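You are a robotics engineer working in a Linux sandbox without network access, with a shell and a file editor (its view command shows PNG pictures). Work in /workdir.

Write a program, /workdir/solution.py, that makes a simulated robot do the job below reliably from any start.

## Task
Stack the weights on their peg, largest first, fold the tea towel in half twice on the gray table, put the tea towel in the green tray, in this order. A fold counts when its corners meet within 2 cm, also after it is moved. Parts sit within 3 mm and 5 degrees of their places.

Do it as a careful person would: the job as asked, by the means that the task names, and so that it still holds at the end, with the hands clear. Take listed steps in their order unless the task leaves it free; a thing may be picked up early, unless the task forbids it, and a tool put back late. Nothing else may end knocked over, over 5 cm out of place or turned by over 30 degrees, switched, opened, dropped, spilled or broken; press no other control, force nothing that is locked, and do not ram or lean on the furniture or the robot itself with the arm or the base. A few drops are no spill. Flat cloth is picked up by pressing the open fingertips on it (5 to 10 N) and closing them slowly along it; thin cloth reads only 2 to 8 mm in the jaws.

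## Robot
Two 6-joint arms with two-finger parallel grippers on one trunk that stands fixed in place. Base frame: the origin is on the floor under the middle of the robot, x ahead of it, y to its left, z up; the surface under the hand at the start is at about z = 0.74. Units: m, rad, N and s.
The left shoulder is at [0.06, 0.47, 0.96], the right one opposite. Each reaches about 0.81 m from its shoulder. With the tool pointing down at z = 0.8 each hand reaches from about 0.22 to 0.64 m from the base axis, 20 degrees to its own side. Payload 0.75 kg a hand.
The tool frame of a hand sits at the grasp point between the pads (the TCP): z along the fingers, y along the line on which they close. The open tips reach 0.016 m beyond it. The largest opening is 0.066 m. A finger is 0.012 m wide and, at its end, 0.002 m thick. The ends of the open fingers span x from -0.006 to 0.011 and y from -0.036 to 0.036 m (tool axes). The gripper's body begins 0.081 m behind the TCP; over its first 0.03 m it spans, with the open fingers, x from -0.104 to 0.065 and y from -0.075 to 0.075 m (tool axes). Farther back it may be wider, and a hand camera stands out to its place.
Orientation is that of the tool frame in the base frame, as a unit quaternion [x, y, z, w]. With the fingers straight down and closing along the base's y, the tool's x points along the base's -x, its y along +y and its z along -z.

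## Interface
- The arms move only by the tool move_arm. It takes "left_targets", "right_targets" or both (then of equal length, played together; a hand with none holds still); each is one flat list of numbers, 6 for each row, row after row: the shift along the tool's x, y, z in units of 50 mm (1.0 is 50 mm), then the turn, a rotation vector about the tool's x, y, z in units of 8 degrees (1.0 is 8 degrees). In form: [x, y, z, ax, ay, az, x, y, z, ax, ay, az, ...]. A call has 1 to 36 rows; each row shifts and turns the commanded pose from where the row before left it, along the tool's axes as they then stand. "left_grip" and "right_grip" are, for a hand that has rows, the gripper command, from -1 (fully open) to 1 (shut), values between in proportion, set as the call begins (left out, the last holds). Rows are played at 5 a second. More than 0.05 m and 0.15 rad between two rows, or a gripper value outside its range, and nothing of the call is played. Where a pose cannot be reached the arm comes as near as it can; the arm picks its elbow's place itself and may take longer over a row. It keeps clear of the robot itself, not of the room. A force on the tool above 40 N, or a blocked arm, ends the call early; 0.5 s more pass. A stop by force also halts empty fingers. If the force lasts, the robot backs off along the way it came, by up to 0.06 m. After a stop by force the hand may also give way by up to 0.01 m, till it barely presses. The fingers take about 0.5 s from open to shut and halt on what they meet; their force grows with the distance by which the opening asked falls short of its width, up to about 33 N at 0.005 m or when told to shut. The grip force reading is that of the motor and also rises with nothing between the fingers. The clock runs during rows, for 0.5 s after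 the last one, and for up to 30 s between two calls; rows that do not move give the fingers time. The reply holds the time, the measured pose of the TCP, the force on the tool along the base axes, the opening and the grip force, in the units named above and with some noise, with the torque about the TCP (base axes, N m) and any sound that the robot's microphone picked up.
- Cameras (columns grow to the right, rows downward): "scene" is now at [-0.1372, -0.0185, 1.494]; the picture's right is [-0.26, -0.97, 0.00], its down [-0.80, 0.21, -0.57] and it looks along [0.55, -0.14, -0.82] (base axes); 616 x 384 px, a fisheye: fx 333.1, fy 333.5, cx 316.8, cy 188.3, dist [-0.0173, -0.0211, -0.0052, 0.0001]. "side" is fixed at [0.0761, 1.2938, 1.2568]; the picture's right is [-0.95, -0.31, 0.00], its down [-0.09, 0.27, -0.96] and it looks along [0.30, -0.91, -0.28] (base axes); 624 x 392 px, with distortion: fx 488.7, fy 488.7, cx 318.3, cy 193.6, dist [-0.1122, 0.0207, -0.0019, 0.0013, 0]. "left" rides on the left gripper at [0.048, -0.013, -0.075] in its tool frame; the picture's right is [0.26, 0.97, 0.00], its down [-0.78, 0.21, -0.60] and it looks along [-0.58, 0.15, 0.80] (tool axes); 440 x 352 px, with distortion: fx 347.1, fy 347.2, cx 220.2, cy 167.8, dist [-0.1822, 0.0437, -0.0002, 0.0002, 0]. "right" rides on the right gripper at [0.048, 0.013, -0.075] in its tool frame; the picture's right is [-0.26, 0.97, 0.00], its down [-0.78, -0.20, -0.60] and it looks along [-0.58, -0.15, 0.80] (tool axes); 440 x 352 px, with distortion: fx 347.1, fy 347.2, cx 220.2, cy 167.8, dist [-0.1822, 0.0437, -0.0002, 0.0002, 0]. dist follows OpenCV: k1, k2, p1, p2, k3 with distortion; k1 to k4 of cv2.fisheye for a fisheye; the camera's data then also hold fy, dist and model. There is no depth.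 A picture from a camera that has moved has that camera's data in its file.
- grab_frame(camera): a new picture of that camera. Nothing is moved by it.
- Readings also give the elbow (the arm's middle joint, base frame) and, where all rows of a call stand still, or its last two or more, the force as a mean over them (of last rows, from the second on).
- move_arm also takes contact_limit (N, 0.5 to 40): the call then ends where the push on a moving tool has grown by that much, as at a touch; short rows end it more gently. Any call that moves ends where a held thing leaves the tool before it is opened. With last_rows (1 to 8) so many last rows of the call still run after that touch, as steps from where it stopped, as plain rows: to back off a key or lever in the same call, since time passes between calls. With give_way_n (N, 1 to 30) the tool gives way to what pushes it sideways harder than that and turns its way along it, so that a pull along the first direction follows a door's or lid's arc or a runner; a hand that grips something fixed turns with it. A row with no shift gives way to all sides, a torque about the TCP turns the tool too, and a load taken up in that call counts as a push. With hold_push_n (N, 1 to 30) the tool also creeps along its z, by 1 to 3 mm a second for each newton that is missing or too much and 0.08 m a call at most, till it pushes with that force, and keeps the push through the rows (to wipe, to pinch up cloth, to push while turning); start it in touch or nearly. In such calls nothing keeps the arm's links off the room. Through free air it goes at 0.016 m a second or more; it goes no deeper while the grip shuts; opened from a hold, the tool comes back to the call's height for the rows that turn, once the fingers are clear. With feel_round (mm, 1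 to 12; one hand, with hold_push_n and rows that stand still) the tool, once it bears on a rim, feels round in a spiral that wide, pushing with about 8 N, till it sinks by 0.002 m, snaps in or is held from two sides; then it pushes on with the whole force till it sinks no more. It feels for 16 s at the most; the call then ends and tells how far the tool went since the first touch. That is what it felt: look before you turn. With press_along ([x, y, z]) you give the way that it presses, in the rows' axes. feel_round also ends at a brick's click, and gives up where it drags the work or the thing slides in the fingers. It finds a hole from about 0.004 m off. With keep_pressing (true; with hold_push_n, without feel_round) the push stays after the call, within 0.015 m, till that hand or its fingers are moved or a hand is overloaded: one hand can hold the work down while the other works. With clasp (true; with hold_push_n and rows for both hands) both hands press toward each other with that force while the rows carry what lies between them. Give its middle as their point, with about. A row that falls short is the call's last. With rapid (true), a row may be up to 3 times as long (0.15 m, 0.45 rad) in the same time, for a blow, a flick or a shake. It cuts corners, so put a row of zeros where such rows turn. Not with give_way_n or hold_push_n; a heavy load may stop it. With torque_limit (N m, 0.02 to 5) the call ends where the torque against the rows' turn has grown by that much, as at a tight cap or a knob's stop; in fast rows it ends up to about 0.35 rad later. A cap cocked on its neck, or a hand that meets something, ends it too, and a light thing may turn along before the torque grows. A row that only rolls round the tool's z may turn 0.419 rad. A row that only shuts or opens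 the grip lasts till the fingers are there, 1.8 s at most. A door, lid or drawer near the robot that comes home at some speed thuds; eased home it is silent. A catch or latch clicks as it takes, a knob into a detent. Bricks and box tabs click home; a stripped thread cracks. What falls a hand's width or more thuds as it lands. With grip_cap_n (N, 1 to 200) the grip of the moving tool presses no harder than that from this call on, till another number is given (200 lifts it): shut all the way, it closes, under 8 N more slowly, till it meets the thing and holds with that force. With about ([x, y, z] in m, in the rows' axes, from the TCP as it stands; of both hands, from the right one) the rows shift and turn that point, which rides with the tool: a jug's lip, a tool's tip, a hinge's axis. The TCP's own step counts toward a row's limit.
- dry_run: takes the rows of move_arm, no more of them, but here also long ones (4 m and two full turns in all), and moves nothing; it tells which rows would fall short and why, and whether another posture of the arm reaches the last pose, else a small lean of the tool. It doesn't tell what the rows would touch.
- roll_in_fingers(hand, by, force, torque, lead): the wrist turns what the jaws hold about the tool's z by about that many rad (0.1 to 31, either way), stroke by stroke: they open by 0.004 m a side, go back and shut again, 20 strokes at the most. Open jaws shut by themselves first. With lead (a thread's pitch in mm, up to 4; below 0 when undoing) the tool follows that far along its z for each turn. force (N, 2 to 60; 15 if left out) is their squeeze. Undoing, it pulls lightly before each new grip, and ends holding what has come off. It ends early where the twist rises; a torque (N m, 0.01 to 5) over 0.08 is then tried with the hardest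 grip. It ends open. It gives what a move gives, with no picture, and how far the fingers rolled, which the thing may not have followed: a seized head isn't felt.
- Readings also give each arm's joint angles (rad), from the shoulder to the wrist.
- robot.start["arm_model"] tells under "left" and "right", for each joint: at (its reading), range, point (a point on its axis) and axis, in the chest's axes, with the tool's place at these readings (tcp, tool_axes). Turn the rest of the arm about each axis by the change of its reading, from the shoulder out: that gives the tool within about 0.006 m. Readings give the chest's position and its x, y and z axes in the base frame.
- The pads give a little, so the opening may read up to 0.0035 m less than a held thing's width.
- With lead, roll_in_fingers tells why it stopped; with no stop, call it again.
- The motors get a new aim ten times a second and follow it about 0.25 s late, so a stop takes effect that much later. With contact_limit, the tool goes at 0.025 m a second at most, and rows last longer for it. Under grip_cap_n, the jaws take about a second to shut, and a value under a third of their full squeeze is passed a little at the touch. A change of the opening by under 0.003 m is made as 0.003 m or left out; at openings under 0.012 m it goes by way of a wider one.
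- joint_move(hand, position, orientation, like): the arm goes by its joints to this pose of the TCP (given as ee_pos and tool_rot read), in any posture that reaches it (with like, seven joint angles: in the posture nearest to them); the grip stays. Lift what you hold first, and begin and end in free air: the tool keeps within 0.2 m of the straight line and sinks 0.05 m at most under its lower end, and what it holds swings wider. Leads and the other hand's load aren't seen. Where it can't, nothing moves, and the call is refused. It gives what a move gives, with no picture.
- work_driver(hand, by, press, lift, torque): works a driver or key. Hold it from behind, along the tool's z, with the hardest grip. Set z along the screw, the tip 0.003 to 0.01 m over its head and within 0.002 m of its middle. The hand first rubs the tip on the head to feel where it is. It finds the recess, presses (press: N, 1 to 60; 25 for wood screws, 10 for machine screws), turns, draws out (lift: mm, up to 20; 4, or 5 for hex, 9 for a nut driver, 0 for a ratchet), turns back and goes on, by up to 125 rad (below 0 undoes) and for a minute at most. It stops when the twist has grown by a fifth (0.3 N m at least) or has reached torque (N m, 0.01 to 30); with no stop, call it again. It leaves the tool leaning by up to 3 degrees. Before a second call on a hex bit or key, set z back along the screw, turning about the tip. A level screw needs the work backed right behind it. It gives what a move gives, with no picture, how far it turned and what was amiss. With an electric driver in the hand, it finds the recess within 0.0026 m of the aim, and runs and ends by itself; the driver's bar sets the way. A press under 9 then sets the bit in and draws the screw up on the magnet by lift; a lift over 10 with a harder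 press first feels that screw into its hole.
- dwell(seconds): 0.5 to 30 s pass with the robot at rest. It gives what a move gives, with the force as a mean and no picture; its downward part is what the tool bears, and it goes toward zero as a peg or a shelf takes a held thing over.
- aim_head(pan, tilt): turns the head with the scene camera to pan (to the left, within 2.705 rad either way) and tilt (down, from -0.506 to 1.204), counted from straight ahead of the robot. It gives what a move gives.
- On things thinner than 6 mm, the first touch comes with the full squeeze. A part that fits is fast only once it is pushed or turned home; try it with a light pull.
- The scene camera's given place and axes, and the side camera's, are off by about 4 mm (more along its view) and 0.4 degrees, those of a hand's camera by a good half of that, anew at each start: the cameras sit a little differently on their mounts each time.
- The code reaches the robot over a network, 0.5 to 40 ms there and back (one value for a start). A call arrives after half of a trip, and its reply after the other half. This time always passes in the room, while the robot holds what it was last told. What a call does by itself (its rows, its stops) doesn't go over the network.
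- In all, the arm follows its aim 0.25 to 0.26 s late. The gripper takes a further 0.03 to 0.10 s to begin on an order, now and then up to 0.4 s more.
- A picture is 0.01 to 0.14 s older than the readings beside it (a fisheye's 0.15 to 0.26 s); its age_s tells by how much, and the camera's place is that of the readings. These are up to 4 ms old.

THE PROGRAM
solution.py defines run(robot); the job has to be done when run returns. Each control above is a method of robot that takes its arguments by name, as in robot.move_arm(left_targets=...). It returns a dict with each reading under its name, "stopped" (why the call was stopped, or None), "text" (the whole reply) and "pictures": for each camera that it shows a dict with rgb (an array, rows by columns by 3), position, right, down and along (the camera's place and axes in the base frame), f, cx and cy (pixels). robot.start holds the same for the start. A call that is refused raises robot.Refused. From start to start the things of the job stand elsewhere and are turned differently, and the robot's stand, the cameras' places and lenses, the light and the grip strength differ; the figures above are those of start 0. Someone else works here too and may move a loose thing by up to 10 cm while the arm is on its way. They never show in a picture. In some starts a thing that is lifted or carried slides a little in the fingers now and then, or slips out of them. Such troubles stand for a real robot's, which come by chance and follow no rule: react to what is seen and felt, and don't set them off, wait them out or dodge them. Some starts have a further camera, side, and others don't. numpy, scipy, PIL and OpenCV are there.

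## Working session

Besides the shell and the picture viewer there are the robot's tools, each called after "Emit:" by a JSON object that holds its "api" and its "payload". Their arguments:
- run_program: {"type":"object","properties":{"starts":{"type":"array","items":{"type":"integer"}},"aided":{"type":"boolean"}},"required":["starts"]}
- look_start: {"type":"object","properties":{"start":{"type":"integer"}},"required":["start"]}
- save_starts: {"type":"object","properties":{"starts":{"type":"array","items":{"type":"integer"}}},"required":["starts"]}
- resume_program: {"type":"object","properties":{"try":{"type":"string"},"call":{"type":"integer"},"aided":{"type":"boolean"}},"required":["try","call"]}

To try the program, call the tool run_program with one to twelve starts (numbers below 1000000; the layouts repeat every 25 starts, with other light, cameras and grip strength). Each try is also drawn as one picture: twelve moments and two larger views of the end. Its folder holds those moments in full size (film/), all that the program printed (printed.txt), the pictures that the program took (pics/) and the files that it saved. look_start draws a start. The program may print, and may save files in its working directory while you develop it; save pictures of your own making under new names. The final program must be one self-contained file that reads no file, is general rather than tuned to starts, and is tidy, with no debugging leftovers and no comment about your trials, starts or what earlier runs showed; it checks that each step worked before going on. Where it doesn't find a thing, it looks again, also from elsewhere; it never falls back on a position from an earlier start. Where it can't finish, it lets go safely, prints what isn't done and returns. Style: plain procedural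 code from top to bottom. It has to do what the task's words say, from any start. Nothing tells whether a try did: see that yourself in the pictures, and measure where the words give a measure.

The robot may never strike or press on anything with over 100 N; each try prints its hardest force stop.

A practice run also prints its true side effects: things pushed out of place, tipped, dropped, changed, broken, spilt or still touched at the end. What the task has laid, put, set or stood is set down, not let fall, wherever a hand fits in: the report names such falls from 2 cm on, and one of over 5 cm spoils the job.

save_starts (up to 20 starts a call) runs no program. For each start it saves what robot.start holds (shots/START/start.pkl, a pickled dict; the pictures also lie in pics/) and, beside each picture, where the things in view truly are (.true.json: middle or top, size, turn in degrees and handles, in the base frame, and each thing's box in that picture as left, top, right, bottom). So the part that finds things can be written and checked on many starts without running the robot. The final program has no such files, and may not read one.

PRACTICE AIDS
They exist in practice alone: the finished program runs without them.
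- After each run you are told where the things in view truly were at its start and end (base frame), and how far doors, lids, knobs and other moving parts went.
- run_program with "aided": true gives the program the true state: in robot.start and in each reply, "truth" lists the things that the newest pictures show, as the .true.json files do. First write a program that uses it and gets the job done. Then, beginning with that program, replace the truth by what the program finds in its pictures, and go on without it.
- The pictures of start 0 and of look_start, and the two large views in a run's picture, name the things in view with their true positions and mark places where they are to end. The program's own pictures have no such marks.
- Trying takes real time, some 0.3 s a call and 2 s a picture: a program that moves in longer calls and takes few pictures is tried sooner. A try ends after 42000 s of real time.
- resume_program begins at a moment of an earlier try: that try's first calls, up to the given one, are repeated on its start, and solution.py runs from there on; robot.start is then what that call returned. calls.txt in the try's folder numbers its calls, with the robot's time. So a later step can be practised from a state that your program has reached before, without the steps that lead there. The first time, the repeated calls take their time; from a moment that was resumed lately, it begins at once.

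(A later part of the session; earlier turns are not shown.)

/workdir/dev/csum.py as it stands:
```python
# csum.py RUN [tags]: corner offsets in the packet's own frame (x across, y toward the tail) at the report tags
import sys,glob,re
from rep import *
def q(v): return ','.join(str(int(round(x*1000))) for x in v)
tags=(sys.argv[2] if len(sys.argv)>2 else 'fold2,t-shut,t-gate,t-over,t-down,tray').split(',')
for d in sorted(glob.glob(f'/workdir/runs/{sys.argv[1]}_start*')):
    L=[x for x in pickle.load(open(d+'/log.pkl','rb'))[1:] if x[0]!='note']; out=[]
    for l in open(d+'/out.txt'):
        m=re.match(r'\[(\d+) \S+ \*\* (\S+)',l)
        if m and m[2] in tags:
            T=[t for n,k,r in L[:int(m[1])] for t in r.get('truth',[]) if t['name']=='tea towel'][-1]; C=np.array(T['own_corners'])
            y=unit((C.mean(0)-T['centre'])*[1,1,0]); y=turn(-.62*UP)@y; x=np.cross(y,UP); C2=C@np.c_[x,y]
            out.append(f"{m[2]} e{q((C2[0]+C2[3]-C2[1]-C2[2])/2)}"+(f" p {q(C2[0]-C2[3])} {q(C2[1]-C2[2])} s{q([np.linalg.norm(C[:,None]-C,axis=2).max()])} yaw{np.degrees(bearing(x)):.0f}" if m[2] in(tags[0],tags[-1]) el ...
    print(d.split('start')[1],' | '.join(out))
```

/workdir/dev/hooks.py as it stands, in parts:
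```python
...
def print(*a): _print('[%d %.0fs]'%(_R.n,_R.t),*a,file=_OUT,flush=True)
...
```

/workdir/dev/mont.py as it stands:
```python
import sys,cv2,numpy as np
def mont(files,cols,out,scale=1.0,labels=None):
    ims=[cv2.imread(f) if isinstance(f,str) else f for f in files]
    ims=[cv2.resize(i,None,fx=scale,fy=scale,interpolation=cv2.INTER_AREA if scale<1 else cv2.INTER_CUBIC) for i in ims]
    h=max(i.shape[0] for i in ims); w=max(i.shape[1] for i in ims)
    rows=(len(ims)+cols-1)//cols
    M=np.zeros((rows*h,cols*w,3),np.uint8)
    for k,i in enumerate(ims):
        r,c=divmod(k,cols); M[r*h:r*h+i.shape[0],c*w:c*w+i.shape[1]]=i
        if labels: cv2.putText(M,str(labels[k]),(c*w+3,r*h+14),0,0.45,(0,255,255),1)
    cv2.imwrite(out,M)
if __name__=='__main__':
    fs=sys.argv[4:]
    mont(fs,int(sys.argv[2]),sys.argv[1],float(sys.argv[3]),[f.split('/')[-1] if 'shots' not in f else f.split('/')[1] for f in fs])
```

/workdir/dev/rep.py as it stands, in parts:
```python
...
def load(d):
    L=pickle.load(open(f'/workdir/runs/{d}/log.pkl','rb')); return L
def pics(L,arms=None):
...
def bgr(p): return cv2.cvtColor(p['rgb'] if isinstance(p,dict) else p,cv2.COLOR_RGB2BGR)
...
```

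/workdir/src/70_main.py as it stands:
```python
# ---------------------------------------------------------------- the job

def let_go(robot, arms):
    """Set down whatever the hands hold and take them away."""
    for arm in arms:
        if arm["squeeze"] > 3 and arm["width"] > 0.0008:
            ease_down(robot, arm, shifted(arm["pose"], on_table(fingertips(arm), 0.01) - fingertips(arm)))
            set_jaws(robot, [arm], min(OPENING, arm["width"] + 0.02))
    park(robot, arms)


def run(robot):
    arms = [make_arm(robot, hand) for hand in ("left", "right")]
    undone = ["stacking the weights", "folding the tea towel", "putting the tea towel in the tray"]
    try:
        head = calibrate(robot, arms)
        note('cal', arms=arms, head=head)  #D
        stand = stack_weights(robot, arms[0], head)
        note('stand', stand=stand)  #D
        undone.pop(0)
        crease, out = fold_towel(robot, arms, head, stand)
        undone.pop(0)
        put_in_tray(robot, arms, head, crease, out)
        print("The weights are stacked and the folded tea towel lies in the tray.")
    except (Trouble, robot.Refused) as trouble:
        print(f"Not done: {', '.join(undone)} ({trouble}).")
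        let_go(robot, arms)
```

Emit:
{"api": "run_program", "payload": {"starts": [1,3,4,6,11,12,14,16,17,18,22,23], "aided": true}}

```text
start 1: the program ran to its end; ended at 422 s after 334 calls; force stops 0; side effects: none; picture: runs/029_start1/film.png
truly, at the start (base frame, m): peg stand middle [0.58, 0.302, 0.795], turned -16.0 degrees; blue pattern weight middle [0.6, 0.478, 0.756], turned -153.0 degrees; orange pattern weight middle [0.442, 0.308, 0.756], turned 13.0 degrees; purple pattern weight middle [0.294, 0.455, 0.754], turned -32.0 degrees; yellow pattern weight middle [0.428, 0.407, 0.756], turned 138.0 degrees; red pattern weight middle [0.51, 0.441, 0.756], turned -159.0 degrees; tea towel middle [0.471, 0.047, 0.741], its own corners [[0.309, 0.277, 0.741], [0.311, -0.167, 0.741], [0.627, -0.176, 0.742], [0.625, 0.267, 0.741]], 100% lying open; gray table top [0.632, -0.13, 0.74], turned 90.0 degrees; linen tray top [0.492, -0.334, 0.744], turned -97.0 degrees; green tray middle [0.492, -0.334, 0.755], turned -97.0 degrees; weights board middle [0.452, 0.395, 0.744], turned 90.0 degrees
truly, at the end (base frame, m): peg stand middle [0.578, 0.342, 0.795], turned -15.0 degrees; blue pattern weight middle [0.578, 0.342, 0.768], turned -167.0 degrees; orange pattern weight middle [0.578, 0.342, 0.782], turned 65.0 degrees; purple pattern weight middle [0.577, 0.342, 0.796], turned 106.0 degrees; yellow pattern weight middle [0.578, 0.343, 0.81], turned 129.0 degrees; red pattern weight middle [0.577, 0.343, 0.824], turned -168.0 degrees; tea towel middle [0.336, -0.072, 0.745], its own corners [[0.257, 0.041, 0.741], [0.274, 0.037, 0.745], [0.262, 0.033, 0.748], [0.267, 0.029, 0.741]], 26% lying open; gray table top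 [0.632, -0.13, 0.74], turned 90.0 degrees; linen tray top [0.492, -0.334, 0.744], turned -97.0 degrees; weights board middle [0.452, 0.395, 0.744], turned 90.0 degrees

start 3: the program ran to its end; ended at 442 s after 355 calls; force stops 0; side effects: none; picture: runs/029_start3/film.png
truly, at the start (base frame, m): peg stand middle [0.63, 0.335, 0.794], turned -138.0 degrees; blue pattern weight middle [0.366, 0.374, 0.756], turned 94.0 degrees; orange pattern weight middle [0.479, 0.32, 0.756], turned -124.0 degrees; purple pattern weight middle [0.404, 0.264, 0.756], turned 148.0 degrees; yellow pattern weight middle [0.306, 0.295, 0.752], turned -94.0 degrees; red pattern weight middle [0.443, 0.414, 0.756], turned 167.0 degrees; tea towel middle [0.441, -0.005, 0.741], its own corners [[0.273, 0.22, 0.741], [0.288, -0.223, 0.741], [0.603, -0.223, 0.742], [0.589, 0.22, 0.741]], 100% lying open; gray table top [0.632, -0.18, 0.74], turned 90.0 degrees; linen tray top [0.568, -0.406, 0.744], turned -78.0 degrees; weights board middle [0.469, 0.336, 0.744], turned 94.0 degrees
truly, at the end (base frame, m): peg stand middle [0.593, 0.333, 0.795], turned -139.0 degrees; blue pattern weight middle [0.593, 0.334, 0.768], turned 140.0 degrees; orange pattern weight middle [0.593, 0.333, 0.782], turned -121.0 degrees; purple pattern weight middle [0.593, 0.334, 0.796], turned 166.0 degrees; yellow pattern weight middle [0.592, 0.333, 0.81], turned 60.0 degrees; red pattern weight middle [0.592, 0.334, 0.824], turned 164.0 degrees; tea towel middle [0.567, -0.4, 0.748], its own corners [[0.459, -0.318, 0.746], [0.461, -0.33, 0.748], [0.452, -0.337, 0.749], [0.471, -0.321, 0.745]], 27% lying open; gray table top [0.632, -0.18, 0.74], turned 90.0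 degrees; linen tray top [0.568, -0.406, 0.744], turned -78.0 degrees

start 4: the program ran to its end; ended at 456 s after 362 calls; force stops 0; side effects: none; picture: runs/029_start4/film.png
truly, at the start (base frame, m): peg stand middle [0.602, 0.235, 0.795], turned -173.0 degrees; blue pattern weight middle [0.33, 0.34, 0.756], turned 20.0 degrees; orange pattern weight middle [0.441, 0.261, 0.756], turned -120.0 degrees; purple pattern weight middle [0.334, 0.24, 0.756], turned 56.0 degrees; yellow pattern weight middle [0.521, 0.308, 0.756], turned -160.0 degrees; red pattern weight middle [0.606, 0.359, 0.756], turned 78.0 degrees; tea towel middle [0.482, -0.069, 0.741], its own corners [[0.319, 0.16, 0.741], [0.324, -0.283, 0.741], [0.639, -0.291, 0.742], [0.635, 0.152, 0.741]], 100% lying open; gray table top [0.632, -0.23, 0.74], turned 90.0 degrees; linen tray top [0.562, -0.475, 0.744], turned -83.0 degrees
truly, at the end (base frame, m): peg stand middle [0.599, 0.235, 0.795], turned -173.0 degrees; blue pattern weight middle [0.599, 0.234, 0.768], turned 83.0 degrees; orange pattern weight middle [0.599, 0.235, 0.782], turned -95.0 degrees; purple pattern weight middle [0.599, 0.236, 0.796], turned 95.0 degrees; yellow pattern weight middle [0.598, 0.235, 0.81], turned -166.0 degrees; red pattern weight middle [0.599, 0.235, 0.824], turned 66.0 degrees; tea towel middle [0.563, -0.478, 0.749], its own corners [[0.458, -0.386, 0.745], [0.473, -0.395, 0.749], [0.465, -0.398, 0.752], [0.464, -0.4, 0.745]], 26% lying open; gray table top [0.632, -0.23, 0.74], turned 90.0 degrees; linen tray top [0.562, -0.475, 0.744], turned -83.0 degrees; green tray middle [0.562, -0.475, 0.755], turned -83.0 degrees

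start 6: the program ran to its end; ended at 452 s after 335 calls; force stops 0; side effects: none; picture: runs/029_start6/film.png
truly, at the start (base frame, m): peg stand middle [0.615, 0.306, 0.792], turned -143.0 degrees; blue pattern weight middle [0.395, 0.423, 0.756], turned 66.0 degrees; orange pattern weight middle [0.461, 0.315, 0.756], turned -173.0 degrees; purple pattern weight middle [0.288, 0.399, 0.754], turned 76.0 degrees; yellow pattern weight middle [0.573, 0.448, 0.756], turned -101.0 degrees; red pattern weight middle [0.506, 0.416, 0.756], turned -159.0 degrees; tea towel middle [0.471, 0.047, 0.741], its own corners [[0.309, 0.277, 0.741], [0.312, -0.166, 0.741], [0.627, -0.176, 0.742], [0.625, 0.268, 0.741]], 100% lying open; gray table top [0.632, -0.13, 0.74], turned 90.0 degrees; linen tray top [0.578, -0.355, 0.744], turned -108.0 degrees; weights board middle [0.444, 0.391, 0.744], turned 91.0 degrees
truly, at the end (base frame, m): peg stand middle [0.579, 0.328, 0.795], turned -144.0 degrees; blue pattern weight middle [0.578, 0.328, 0.768], turned 86.0 degrees; orange pattern weight middle [0.58, 0.328, 0.782], turned 116.0 degrees; purple pattern weight middle [0.579, 0.329, 0.796], turned 117.0 degrees; yellow pattern weight middle [0.579, 0.329, 0.81], turned -105.0 degrees; red pattern weight middle [0.579, 0.328, 0.824], turned -166.0 degrees; tea towel middle [0.351, 0.016, 0.746], its own corners [[0.3, 0.246, 0.741], [0.29, -0.194, 0.75], [0.286, -0.208, 0.741], [0.305, 0.234, 0.741]], 44% lying open; gray table top [0.632, -0.13, 0.74], turned 90.0 degrees; linen tray top [0.578, -0.355, 0.744], turned -108.0 degrees; weights board middle [0.444, 0.392, 0.744], turned 91.0 degrees

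start 11: the program ran to its end; ended at 502 s after 403 calls; force stops 0; side effects: none; picture: runs/029_start11/film.png
truly, at the start (base frame, m): peg stand middle [0.39, 0.308, 0.795], turned -174.0 degrees; blue pattern weight middle [0.549, 0.372, 0.756], turned 79.0 degrees; orange pattern weight middle [0.292, 0.283, 0.753], turned 88.0 degrees; purple pattern weight middle [0.522, 0.444, 0.756], turned 96.0 degrees; yellow pattern weight middle [0.381, 0.467, 0.756], turned 126.0 degrees; red pattern weight middle [0.452, 0.431, 0.756], turned 19.0 degrees; tea towel middle [0.421, 0.047, 0.741], its own corners [[0.259, 0.277, 0.741], [0.262, -0.166, 0.741], [0.577, -0.176, 0.742], [0.575, 0.268, 0.741]], 100% lying open; gray table top [0.582, -0.13, 0.74], turned 90.0 degrees; linen tray top [0.44, -0.371, 0.744], turned -74.0 degrees; weights board middle [0.402, 0.395, 0.744], turned 90.0 degrees; green tray middle [0.44, -0.371, 0.755], turned -74.0 degrees
truly, at the end (base frame, m): peg stand middle [0.385, 0.348, 0.795], turned -178.0 degrees; blue pattern weight middle [0.386, 0.349, 0.768], turned 92.0 degrees; orange pattern weight middle [0.385, 0.348, 0.782], turned 73.0 degrees; purple pattern weight middle [0.385, 0.348, 0.796], turned 87.0 degrees; yellow pattern weight middle [0.385, 0.348, 0.81], turned 157.0 degrees; red pattern weight middle [0.385, 0.349, 0.824], turned 17.0 degrees; tea towel middle [0.439, -0.375, 0.748], its own corners [[0.342, -0.27, 0.745], [0.348, -0.296, 0.748], [0.341, -0.299, 0.752], [0.348, -0.286, 0.745]], 27% lying open; gray table top [0.582, -0.13, 0.74], turned 90.0 degrees; linen tray top [0.44, -0.371, 0.744], turned -74.0 degrees; weights board middle [0.402, 0.395, 0.744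], turned 90.0 degrees; green tray middle [0.44, -0.371, 0.755], turned -74.0 degrees

start 12: the program ran to its end; ended at 492 s after 384 calls; force stops 0; side effects: none; picture: runs/029_start12/film.png
truly, at the start (base frame, m): peg stand middle [0.652, 0.341, 0.793], turned 28.0 degrees; blue pattern weight middle [0.345, 0.386, 0.756], turned -30.0 degrees; orange pattern weight middle [0.476, 0.317, 0.756], turned -153.0 degrees; purple pattern weight middle [0.536, 0.41, 0.756], turned -98.0 degrees; yellow pattern weight middle [0.332, 0.3, 0.755], turned -79.0 degrees; red pattern weight middle [0.411, 0.282, 0.752], turned 14.0 degrees; tea towel middle [0.521, 0.047, 0.741], its own corners [[0.359, 0.277, 0.741], [0.361, -0.167, 0.741], [0.677, -0.176, 0.742], [0.675, 0.267, 0.741]], 100% lying open; gray table top [0.682, -0.13, 0.74], turned 90.0 degrees; linen tray top [0.616, -0.373, 0.744], turned -103.0 degrees; weights board middle [0.483, 0.393, 0.744], turned 92.0 degrees
truly, at the end (base frame, m): peg stand middle [0.618, 0.34, 0.795], turned 29.0 degrees; blue pattern weight middle [0.619, 0.34, 0.768], turned 43.0 degrees; orange pattern weight middle [0.619, 0.339, 0.782], turned -85.0 degrees; purple pattern weight middle [0.618, 0.34, 0.796], turned -104.0 degrees; yellow pattern weight middle [0.618, 0.34, 0.81], turned 91.0 degrees; red pattern weight middle [0.617, 0.34, 0.824], turned 70.0 degrees; tea towel middle [0.625, -0.387, 0.75], its own corners [[0.545, -0.266, 0.745], [0.545, -0.292, 0.747], [0.536, -0.298, 0.749], [0.581, -0.272, 0.745]], 26% lying open; gray table top [0.682, -0.13, 0.74], turned 90.0 degrees; linen tray top [0.616, -0.373, 0.744], turned -103.0 degrees; weights board middle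 [0.482, 0.392, 0.744], turned 92.0 degrees

start 14: the program ran to its end; ended at 575 s after 439 calls; force stops 0; side effects: none; picture: runs/029_start14/film.png
truly, at the start (base frame, m): peg stand middle [0.629, 0.263, 0.793], turned -1.0 degrees; blue pattern weight middle [0.313, 0.407, 0.755], turned -5.0 degrees; orange pattern weight middle [0.522, 0.408, 0.756], turned -117.0 degrees; purple pattern weight middle [0.415, 0.356, 0.756], turned -51.0 degrees; yellow pattern weight middle [0.476, 0.285, 0.756], turned -121.0 degrees; red pattern weight middle [0.619, 0.444, 0.753], turned -106.0 degrees; tea towel middle [0.471, -0.003, 0.741], its own corners [[0.309, 0.227, 0.741], [0.311, -0.217, 0.741], [0.627, -0.226, 0.742], [0.625, 0.217, 0.741]], 100% lying open; gray table top [0.632, -0.18, 0.74], turned 90.0 degrees; linen tray top [0.606, -0.42, 0.744], turned -65.0 degrees; weights board middle [0.468, 0.346, 0.744], turned 90.0 degrees
truly, at the end (base frame, m): peg stand middle [0.595, 0.283, 0.795], turned 2.0 degrees; blue pattern weight middle [0.596, 0.283, 0.768], turned 124.0 degrees; orange pattern weight middle [0.596, 0.283, 0.782], turned -129.0 degrees; purple pattern weight middle [0.596, 0.284, 0.796], turned -35.0 degrees; yellow pattern weight middle [0.596, 0.284, 0.81], turned -127.0 degrees; red pattern weight middle [0.594, 0.283, 0.824], turned 51.0 degrees; tea towel middle [0.62, -0.431, 0.748], its own corners [[0.509, -0.347, 0.745], [0.515, -0.369, 0.749], [0.508, -0.369, 0.751], [0.518, -0.361, 0.745]], 27% lying open; gray table top [0.632, -0.18, 0.74], turned 90.0 degrees; linen tray top [0.606, -0.42, 0.744], turned -65.0 degrees

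start 16: the program ran to its end; ended at 477 s after 379 calls; force stops 0; side effects: none; picture: runs/029_start16/film.png
truly, at the start (base frame, m): peg stand middle [0.615, 0.343, 0.793], turned 163.0 degrees; blue pattern weight middle [0.293, 0.385, 0.754], turned 150.0 degrees; orange pattern weight middle [0.488, 0.294, 0.756], turned 99.0 degrees; purple pattern weight middle [0.285, 0.233, 0.747], turned 142.0 degrees; yellow pattern weight middle [0.381, 0.373, 0.756], turned -18.0 degrees; red pattern weight middle [0.499, 0.365, 0.756], turned 148.0 degrees; tea towel middle [0.471, -0.003, 0.741], its own corners [[0.309, 0.227, 0.741], [0.312, -0.216, 0.741], [0.627, -0.226, 0.742], [0.625, 0.218, 0.741]], 100% lying open; gray table top [0.632, -0.18, 0.74], turned 90.0 degrees; linen tray top [0.599, -0.422, 0.744], turned -93.0 degrees; weights board middle [0.452, 0.345, 0.744], turned 90.0 degrees
truly, at the end (base frame, m): peg stand middle [0.579, 0.341, 0.795], turned 162.0 degrees; blue pattern weight middle [0.578, 0.341, 0.768], turned -75.0 degrees; orange pattern weight middle [0.578, 0.341, 0.782], turned 132.0 degrees; purple pattern weight middle [0.578, 0.341, 0.796], turned -123.0 degrees; yellow pattern weight middle [0.578, 0.341, 0.81], turned 36.0 degrees; red pattern weight middle [0.578, 0.341, 0.824], turned 147.0 degrees; tea towel middle [0.606, -0.413, 0.749], its own corners [[0.533, -0.301, 0.745], [0.531, -0.311, 0.749], [0.521, -0.313, 0.751], [0.536, -0.312, 0.745]], 27% lying open; gray table top [0.632, -0.18, 0.74], turned 90.0 degrees; linen tray top [0.599, -0.422, 0.744], turned -93.0 degrees; weights board middle [0.452, 0.346, 0.744], turned 90.0 degrees

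start 17: the program ran to its end; ended at 511 s after 391 calls; force stops 0; side effects: none; picture: runs/029_start17/film.png
truly, at the start (base frame, m): peg stand middle [0.622, 0.411, 0.792], turned -68.0 degrees; blue pattern weight middle [0.281, 0.365, 0.752], turned -99.0 degrees; orange pattern weight middle [0.427, 0.277, 0.756], turned 156.0 degrees; purple pattern weight middle [0.454, 0.367, 0.756], turned 149.0 degrees; yellow pattern weight middle [0.365, 0.373, 0.756], turned -59.0 degrees; red pattern weight middle [0.283, 0.266, 0.747], turned -105.0 degrees; tea towel middle [0.501, -0.015, 0.741], its own corners [[0.336, 0.212, 0.741], [0.345, -0.231, 0.741], [0.66, -0.235, 0.742], [0.652, 0.207, 0.741]], 100% lying open; gray table top [0.632, -0.18, 0.74], turned 90.0 degrees; linen tray top [0.534, -0.411, 0.744], turned -100.0 degrees; weights board middle [0.452, 0.345, 0.744], turned 90.0 degrees
truly, at the end (base frame, m): peg stand middle [0.582, 0.408, 0.795], turned -69.0 degrees; blue pattern weight middle [0.582, 0.408, 0.768], turned 30.0 degrees; orange pattern weight middle [0.582, 0.408, 0.782], turned 173.0 degrees; purple pattern weight middle [0.582, 0.408, 0.796], turned 173.0 degrees; yellow pattern weight middle [0.582, 0.409, 0.81], turned -101.0 degrees; red pattern weight middle [0.582, 0.409, 0.824], turned -150.0 degrees; tea towel middle [0.533, -0.408, 0.748], its own corners [[0.464, -0.29, 0.745], [0.463, -0.303, 0.748], [0.454, -0.304, 0.749], [0.476, -0.297, 0.745]], 27% lying open; gray table top [0.632, -0.18, 0.74], turned 90.0 degrees; linen tray top [0.534, -0.411, 0.744], turned -100.0 degrees; weights board middle [0.452, 0.345, 0.744], turned 90.0 degrees; green tray middle [0.534,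 -0.411, 0.755], turned -100.0 degrees

start 18: the program ran to its end; ended at 901 s after 657 calls; force stops 0; side effects: none; picture: runs/029_start18/film.png
truly, at the start (base frame, m): peg stand middle [0.617, 0.402, 0.793], turned -54.0 degrees; blue pattern weight middle [0.306, 0.373, 0.756], turned -26.0 degrees; orange pattern weight middle [0.439, 0.3, 0.756], turned 90.0 degrees; purple pattern weight middle [0.3, 0.244, 0.754], turned 97.0 degrees; yellow pattern weight middle [0.423, 0.403, 0.756], turned -178.0 degrees; red pattern weight middle [0.464, 0.233, 0.747], turned -128.0 degrees; tea towel middle [0.471, -0.003, 0.741], its own corners [[0.309, 0.227, 0.741], [0.312, -0.216, 0.741], [0.627, -0.226, 0.742], [0.625, 0.218, 0.741]], 100% lying open; gray table top [0.632, -0.18, 0.74], turned 90.0 degrees; linen tray top [0.521, -0.4, 0.744], turned -86.0 degrees; weights board middle [0.454, 0.345, 0.744], turned 90.0 degrees
truly, at the end (base frame, m): peg stand middle [0.585, 0.401, 0.795], turned -53.0 degrees; blue pattern weight middle [0.585, 0.4, 0.768], turned -89.0 degrees; orange pattern weight middle [0.585, 0.4, 0.782], turned 99.0 degrees; purple pattern weight middle [0.585, 0.4, 0.796], turned 84.0 degrees; yellow pattern weight middle [0.585, 0.402, 0.81], turned 150.0 degrees; red pattern weight middle [0.464, 0.233, 0.747], turned -128.0 degrees; tea towel middle [0.471, -0.003, 0.741], its own corners [[0.31, 0.227, 0.741], [0.312, -0.216, 0.741], [0.627, -0.226, 0.742], [0.625, 0.218, 0.741]], 100% lying open; gray table top [0.632, -0.18, 0.74], turned 90.0 degrees; linen tray top [0.521, -0.4, 0.744], turned -86.0 degrees; green tray middle [0.521, -0.4, 0.755], turned -86.0 degrees; weights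 board middle [0.455, 0.344, 0.744], turned 90.0 degrees

start 22: the program ran to its end; ended at 417 s after 338 calls; force stops 0; side effects: none; picture: runs/029_start22/film.png
truly, at the start (base frame, m): peg stand middle [0.6, 0.307, 0.795], turned -117.0 degrees; blue pattern weight middle [0.387, 0.432, 0.756], turned 123.0 degrees; orange pattern weight middle [0.487, 0.35, 0.756], turned 90.0 degrees; purple pattern weight middle [0.354, 0.337, 0.756], turned -52.0 degrees; yellow pattern weight middle [0.498, 0.414, 0.756], turned 53.0 degrees; red pattern weight middle [0.605, 0.471, 0.756], turned 175.0 degrees; tea towel middle [0.521, 0.047, 0.741], its own corners [[0.359, 0.277, 0.741], [0.361, -0.167, 0.741], [0.677, -0.176, 0.742], [0.675, 0.267, 0.741]], 100% lying open; gray table top [0.682, -0.13, 0.74], turned 90.0 degrees; linen tray top [0.562, -0.393, 0.744], turned -106.0 degrees; weights board middle [0.502, 0.395, 0.744], turned 90.0 degrees
truly, at the end (base frame, m): peg stand middle [0.6, 0.347, 0.795], turned -117.0 degrees; blue pattern weight middle [0.6, 0.347, 0.768], turned 92.0 degrees; orange pattern weight middle [0.599, 0.347, 0.782], turned 133.0 degrees; purple pattern weight middle [0.6, 0.347, 0.796], turned 2.0 degrees; yellow pattern weight middle [0.601, 0.346, 0.81], turned 51.0 degrees; red pattern weight middle [0.599, 0.347, 0.824], turned 166.0 degrees; tea towel middle [0.395, -0.111, 0.747], its own corners [[0.313, 0.021, 0.741], [0.335, -0.147, 0.747], [0.308, -0.016, 0.745], [0.316, 0.007, 0.741]], 28% lying open; gray table top [0.682, -0.13, 0.74], turned 90.0 degrees; linen tray top [0.562, -0.393, 0.744], turned -106.0 degrees; weights board middle [0.502, 0.395, 0.744], turned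 90.0 degrees

start 23: the program ran to its end; ended at 445 s after 354 calls; force stops 0; side effects: none; picture: runs/029_start23/film.png
truly, at the start (base frame, m): peg stand middle [0.548, 0.235, 0.793], turned -61.0 degrees; blue pattern weight middle [0.285, 0.384, 0.753], turned 81.0 degrees; orange pattern weight middle [0.413, 0.304, 0.756], turned 3.0 degrees; purple pattern weight middle [0.32, 0.263, 0.756], turned 136.0 degrees; yellow pattern weight middle [0.472, 0.405, 0.756], turned 65.0 degrees; red pattern weight middle [0.566, 0.414, 0.756], turned -171.0 degrees; tea towel middle [0.471, -0.003, 0.741], its own corners [[0.309, 0.227, 0.741], [0.312, -0.216, 0.741], [0.627, -0.226, 0.742], [0.625, 0.218, 0.741]], 100% lying open; gray table top [0.632, -0.18, 0.74], turned 90.0 degrees; linen tray top [0.56, -0.436, 0.744], turned -65.0 degrees; weights board middle [0.452, 0.345, 0.744], turned 90.0 degrees
truly, at the end (base frame, m): peg stand middle [0.539, 0.279, 0.795], turned -60.0 degrees; blue pattern weight middle [0.538, 0.278, 0.768], turned -152.0 degrees; orange pattern weight middle [0.539, 0.278, 0.782], turned 76.0 degrees; purple pattern weight middle [0.538, 0.278, 0.796], turned -173.0 degrees; yellow pattern weight middle [0.538, 0.278, 0.81], turned 52.0 degrees; red pattern weight middle [0.538, 0.279, 0.824], turned 173.0 degrees; tea towel middle [0.564, -0.434, 0.749], its own corners [[0.447, -0.359, 0.745], [0.455, -0.378, 0.749], [0.447, -0.376, 0.751], [0.454, -0.374, 0.745]], 27% lying open; gray table top [0.632, -0.18, 0.74], turned 90.0 degrees; linen tray top [0.56, -0.436, 0.744], turned -65.0 degrees; weights board middle [0.452, 0.345, 0.744], turned 90.0 degrees
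```

```bash
cd /workdir; cd dev; python3 csum.py 029; grep -H "Not done" ../runs/029_*/out.txt | sed 's/.*_start//; s/Not done.*(/(/'
```

```text
1 fold2 e-7,0 p -10,13 12,5 s18 yaw-3 | t-shut e-6,0
11 fold2 e0,0 p -6,15 7,0 s16 yaw-5 | t-shut e1,3 | t-gate e2,8 | t-over e4,9 | t-down e5,19 | tray e4,19 p -3,17 7,2 s30 yaw12
12 fold2 e18,16 p -38,4 8,4 s45 yaw1 | t-shut e19,16 | t-gate e22,17 | t-over e24,23 | t-down e23,26 | tray e22,26 p -36,6 9,6 s52 yaw-1
14 fold2 e2,0 p -7,15 7,-2 s16 yaw-4 | t-shut e2,1 | t-gate e3,3 | t-over e7,3 | t-down e8,13 | tray e7,13 p -3,16 7,-3 s23 yaw22
16 fold2 e3,-3 p -2,12 9,-3 s15 yaw-2 | t-shut e4,-3 | t-gate e4,-1 | t-over e8,4 | t-down e9,6 | tray e9,5 p -3,11 10,2 s18 yaw1
17 fold2 e3,2 p -7,13 7,-1 s15 yaw-2 | t-shut e4,2 | t-gate e4,3 | t-over e10,8 | t-down e11,11 | tray e11,11 p -12,6 9,2 s23 yaw-3
18 
22 fold2 e9,95 p -1,14 5,-134 s170 yaw9
23 fold2 e1,-1 p -1,13 6,-6 s13 yaw-2 | t-shut e1,-1 | t-gate e2,0 | t-over e4,2 | t-down e4,10 | tray e4,10 p 0,17 6,-5 s21 yaw26
3 fold2 e9,2 p -9,11 10,2 s19 yaw-4 | t-shut e9,3 | t-gate e11,4 | t-over e12,2 | t-down e13,10 | tray e13,10 p -10,7 11,4 s25 yaw20
4 fold2 e-11,0 p -2,13 10,0 s18 yaw0 | t-shut e-10,1 | t-gate e-10,0 | t-over e-7,4 | t-down e-7,5 | tray e-7,5 p -2,15 8,1 s18 yaw14
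6 
1/out.txt:[333 418s] (could not grasp the folded towel).
18/out.txt:[656 897s] (the weights would not go on their peg).
22/out.txt:[337 413s] (the towel's corners do not meet).
6/out.txt:[332 440s] (the right hand missed the towel's end).
```

```bash
cd /workdir/dev; cat tags.py; grep -h "\*\* fold1" ../runs/029_*/out.txt | cut -d' ' -f4-6,13-16; ls ../runs/029_start11/film | head -20; for s in 11 14 23 3 16 17; do python3 - <<EOF
import pickle
L=pickle.load(open('/workdir/runs/029_start$s/log.pkl','rb')); print($s,list(L[0][2]['pictures']))
EOF
done
```

```text
import sys,re
from rep import *
# tags.py RUN starts tags(regex) cams cols scale
import os; os.path.exists("/workdir/view/a.png") and os.remove("/workdir/view/a.png")
run,starts,pat,cams,cols,scale=sys.argv[1:7]; ims=[];lb=[]
for s in starts.split(','):
    r=f'{run}_start{s}'; arms,P=pics(load(r))
    for l in open(f'/workdir/runs/{r}/out.txt'):
        m=re.match(r'\[(\d+) \d+s\] \*\* (\S+)',l)
        if m and re.fullmatch(pat,m[2]) and (len(sys.argv)<8 or int(sys.argv[7])<=int(m[1])<=int(sys.argv[8])):
            for cam in cams.split(','):
                Q=[p for p in P if p['hand']==cam and int(m[1])-4<p['call']<=int(m[1])]
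                if not Q: continue
                p=Q[-1]; im=bgr(p); T=p['T']['tea towel']; c=np.mean(T['corners'],0); c[2]=(T['top_z']+.76)/2; px=project(p,[c])[0]
                if cam in('side','scene'):
                    k=int(p['f']*.5/np.linalg.norm(c-p['pose'][:3,3])); im=cv2.resize(cv2.getRectSubPix(im,(k,int(k*.8)),(float(px[0]),float(px[1]))),(440,352),interpolation=cv2.INTER_CUBIC)
                im=np.clip(im*(235/np.percentile(im,98)),0,255).astype(np.uint8)
                ims.append(im); lb.append(f'{s} {m[2]} {cam} {p["call"]}')
print(len(ims)); mont(ims,int(cols),'/workdir/view/a.png',float(scale),lb)
fold1 pairs [[-9,14,0],[-8,13,1]] 0.768 0.52 [2.0, 2.0]
fold1 pairs [[-5,15,0],[-6,12,3]] 0.77 0.51 [2.4, 2.1]
fold1 pairs [[-41,7,0],[-10,2,0]] 0.769 0.49 [2.1, 2.1]
fold1 pairs [[-5,13,0],[-1,15,1]] 0.769 0.51 [2.1, 2.1]
fold1 pairs [[-3,12,0],[-2,14,1]] 0.769 0.51 [1.9, 1.9]
fold1 pairs [[-8,13,-2],[-6,14,1]] 0.768 0.51 [2.0, 2.0]
fold1 pairs [[-2,14,0],[-10,15,2]] 0.771 0.5 [1.9, 1.9]
fold1 pairs [[1,14,-1],[-4,13,1]] 0.772 0.51 [2.0, 2.0]
fold1 pairs [[-10,13,0],[-4,12,1]] 0.77 0.51 [2.0, 1.6]
fold1 pairs [[-1,16,-1],[-4,11,1]] 0.768 0.5 [2.6, 1.9]
fold1 pairs [[-6,13,0],[-3,13,1]] 0.772 0.51 [1.9, 1.6]
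00_0s.png
01_44s.png
02_104s.png
03_158s.png
04_242s.png
05_341s.png
06_411s.png
07_429s.png
08_446s.png
09_471s.png
10_488s.png
11_502s.png
11 ['scene', 'right', 'left', 'side']
14 ['scene', 'right', 'left', 'side']
23 ['scene', 'right', 'left', 'side']
3 ['scene', 'right', 'left', 'side']
16 ['scene', 'right', 'left', 'side']
17 ['scene', 'right', 'left', 'side']
```

```bash
cd /workdir/dev; python3 tags.py 029 11,14 't-shut|t-gate|t-over|t-down' scene 4 0.8
```

```text
8
```

View /workdir/view/a.png

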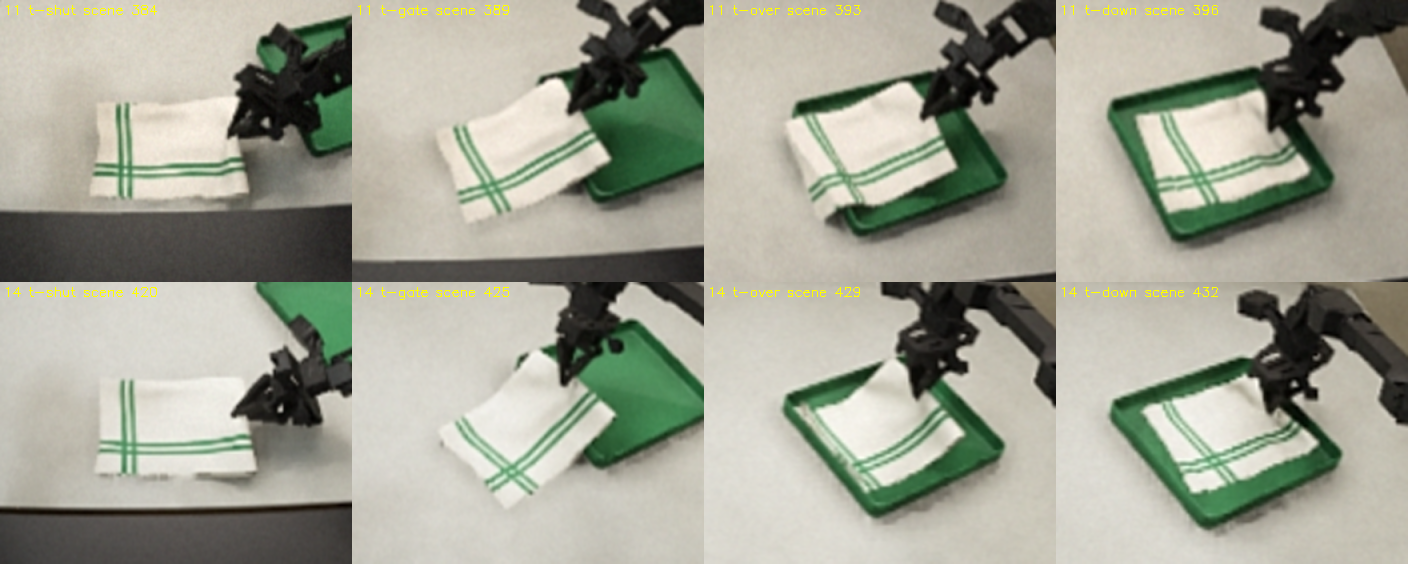

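```bash
cd /workdir/dev; cat > /tmp/t.py <<'EOF'
import sys,re; sys.path.insert(0,'/workdir/dev')
from rep import *
ims=[];lb=[]
for s in (11,14):
    r=f'029_start{s}'; arms,P=pics(load(r)); R=[p for p in P if p['hand']=='right']
    for p in [R[-6],R[-4],R[-3],R[-2]]:
        im=bgr(p); ims.append(np.clip(im*(235/np.percentile(im,98)),0,255).astype(np.uint8)); lb.append(f"{s} {p['call']}")
mont(ims,4,'/workdir/view/a.png',0.85,lb)
EOF
python3 /tmp/t.py; grep -hE "\*\* t-" ../runs/029_start{11,14}/out.txt | cut -d' ' -f4,13-16
```

```text
t-ready 0.768 0.26 [66.1] [[321,-179,740],[0,0,6]]
t-in 0.773 0.26 [66.1] 
t-shut 0.789 0.25 [3.2] 
t-gate 0.822 0.24 [3.2] [[407,-240,740],[448,-390,740],[467,-452,740],[397,-918,0],[307,-952,0],[289,-957,0]]
t-over 0.823 0.24 [3.2] 
t-down 0.776 0.25 [3.5] 
t-ready 0.77 0.26 [65.5] [[359,-210,740],[0,0,8]]
t-in 0.775 0.25 [65.5] 
t-shut 0.789 0.25 [3.2] 
t-gate 0.83 0.23 [3.0] [[555,-298,740],[618,-440,740],[652,-496,740],[709,-706,0],[519,-855,0],[479,-878,0]]
t-over 0.83 0.21 [3.0] 
t-down 0.796 0.24 [3.2] 
```

View /workdir/view/a.png

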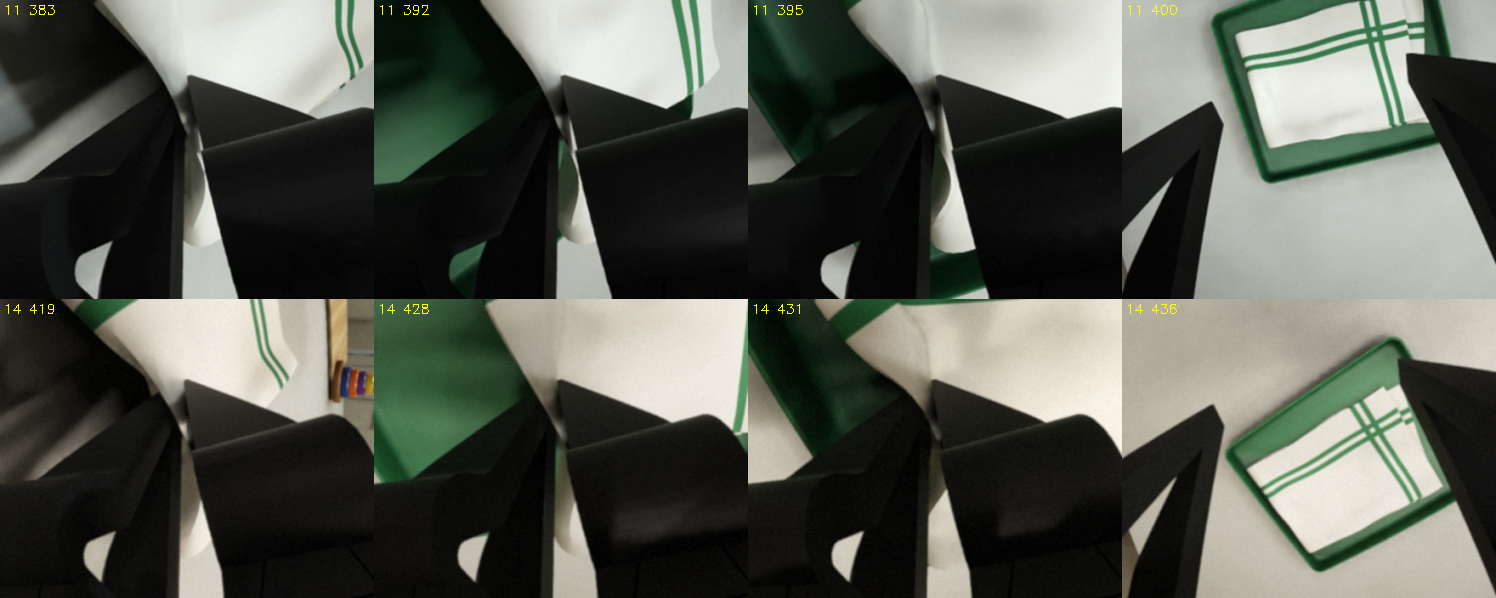

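```bash
cd /workdir/dev; python3 tags.py 029 6,22,14 'r-open|r-in' scene,right 4 0.8; grep -hE "\*\* (r-|up|half|down)" ../runs/029_start{6,22,14}/out.txt | cut -d' ' -f1,4,6,15-16
```

```text
12
[325 r-open [[-5,12,0],[-2,14,2]] [2.2, 15.8]
[328 r-in [[-5,12,0],[-27,29,21]] [2.2, 15.8]
[332 r-shut [[-5,12,0],[-19,22,19]] [2.2, 0.0]
[300 r-open [[-2,14,0],[-11,16,4]] [2.2, 15.9]
[303 r-in [[-2,14,0],[-17,17,19]] [2.2, 15.9]
[307 r-shut [[-2,14,0],[-8,20,13]] [2.2, 1.6]
[314 up [[-3,14,0],[14,75,-153]] [65.9, 1.1]
[318 half [[-3,14,0],[17,-82,-39]] [65.9, 1.1]
[331 down [[-3,14,0],[27,-131,2]] [65.9, 1.1]
[366 r-open [[-5,14,0],[-3,15,-1]] [1.9, 16.1]
[369 r-in [[-5,14,0],[-4,14,1]] [1.9, 16.1]
[373 r-shut [[-5,14,0],[-3,15,1]] [1.9, 2.7]
[380 up [[-6,14,0],[2,12,-7]] [66.0, 2.5]
[384 half [[-6,14,0],[11,28,-17]] [66.0, 2.5]
[394 down [[-5,15,0],[8,2,-10]] [66.0, 2.5]
```

View /workdir/view/a.png

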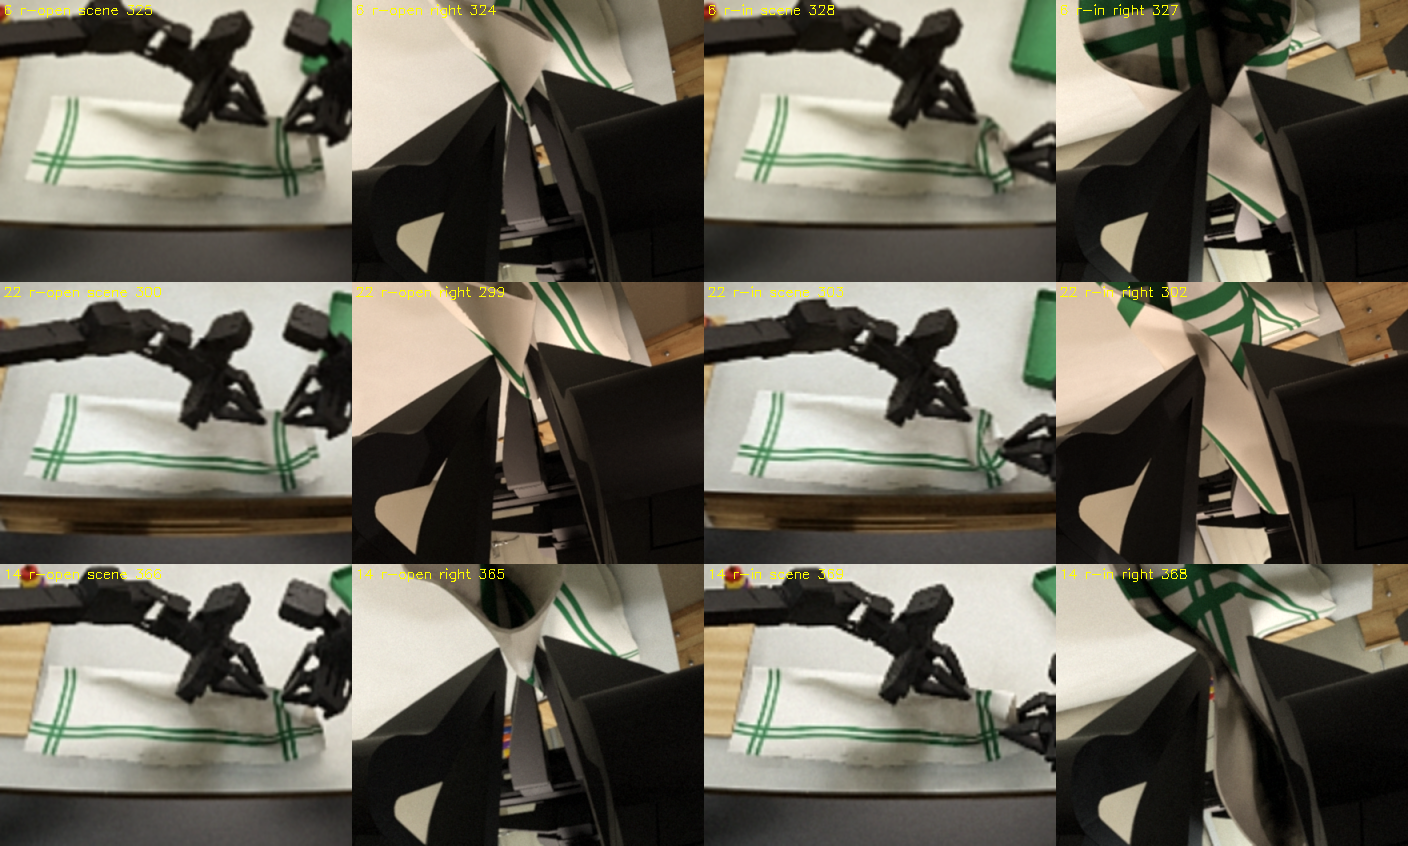

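```bash
cd /workdir/dev; for s in 1 3 4 11 12 14 16 17 23; do echo -n "$s w"; grep -h "\*\* r-shut" ../runs/029_start$s/out.txt | cut -d' ' -f16 | tr '\n' ' '; grep -A4 -h "\*\* down" ../runs/029_start$s/out.txt | grep -E "crossing|\*\*" | sed -E 's/^\[[0-9]+ [0-9]+s\] //; s/\*\* (\S+) pairs \S+ e (\S+).*/\1\2/; s/crossing (\S+) \[[^]]*\] /c\1/; s/ +/ /g' | tr '\n' ' '; echo; done; python3 tags.py 029 4,3 'half|down' left,scene 4 0.8
```

```text
1 w2.6] down[-12,14,-33] c0.37[-5. 0.1 0. ] fold2[-7,1,-6] c0.39[2.1 4. 0. ] 
3 w2.7] down[9,10,-26] c0.33[-2. 0.1 0. ] fold2[9,1,-4] c0.39[-6. 0.3 0. ] 
4 w2.4] down[-17,13,-35] c0.27[ 7.1 -1.8 0. ] fold2[-11,0,-5] c0.37[0.9 3. 0. ] 
11 w2.8] down[-7,15,-38] c0.36[-6.1 -1.8 0. ] fold2[0,0,-5] c0.4[-8. 0.2 0. ] 
12 w2.4] down[18,20,-18] c0.36[ -1.4 -14.1 0. ] fold2[18,16,-3] c0.36[ -2.4 -14.1 0. ] 
14 w2.7] down[-4,12,-31] c0.3[3. 3. 0.] fold2[2,0,-5] c0.39[1. 5. 0.] 
16 w2.2] down[0,10,-32] c0.28[-9. 3. 0.] fold2[3,-3,-5] c0.35[-2. 5. 0.] 
17 w2.3] down[0,13,-31] c0.34[-10.9 -8.2 0. ] fold2[3,2,-4] c0.4[-2. -0. 0.] 
23 w2.2] down[-2,16,-36] c0.28[ 1. -2. 0.] fold2[1,-2,-5] c0.38[-1. 6. 0.] 
8
```

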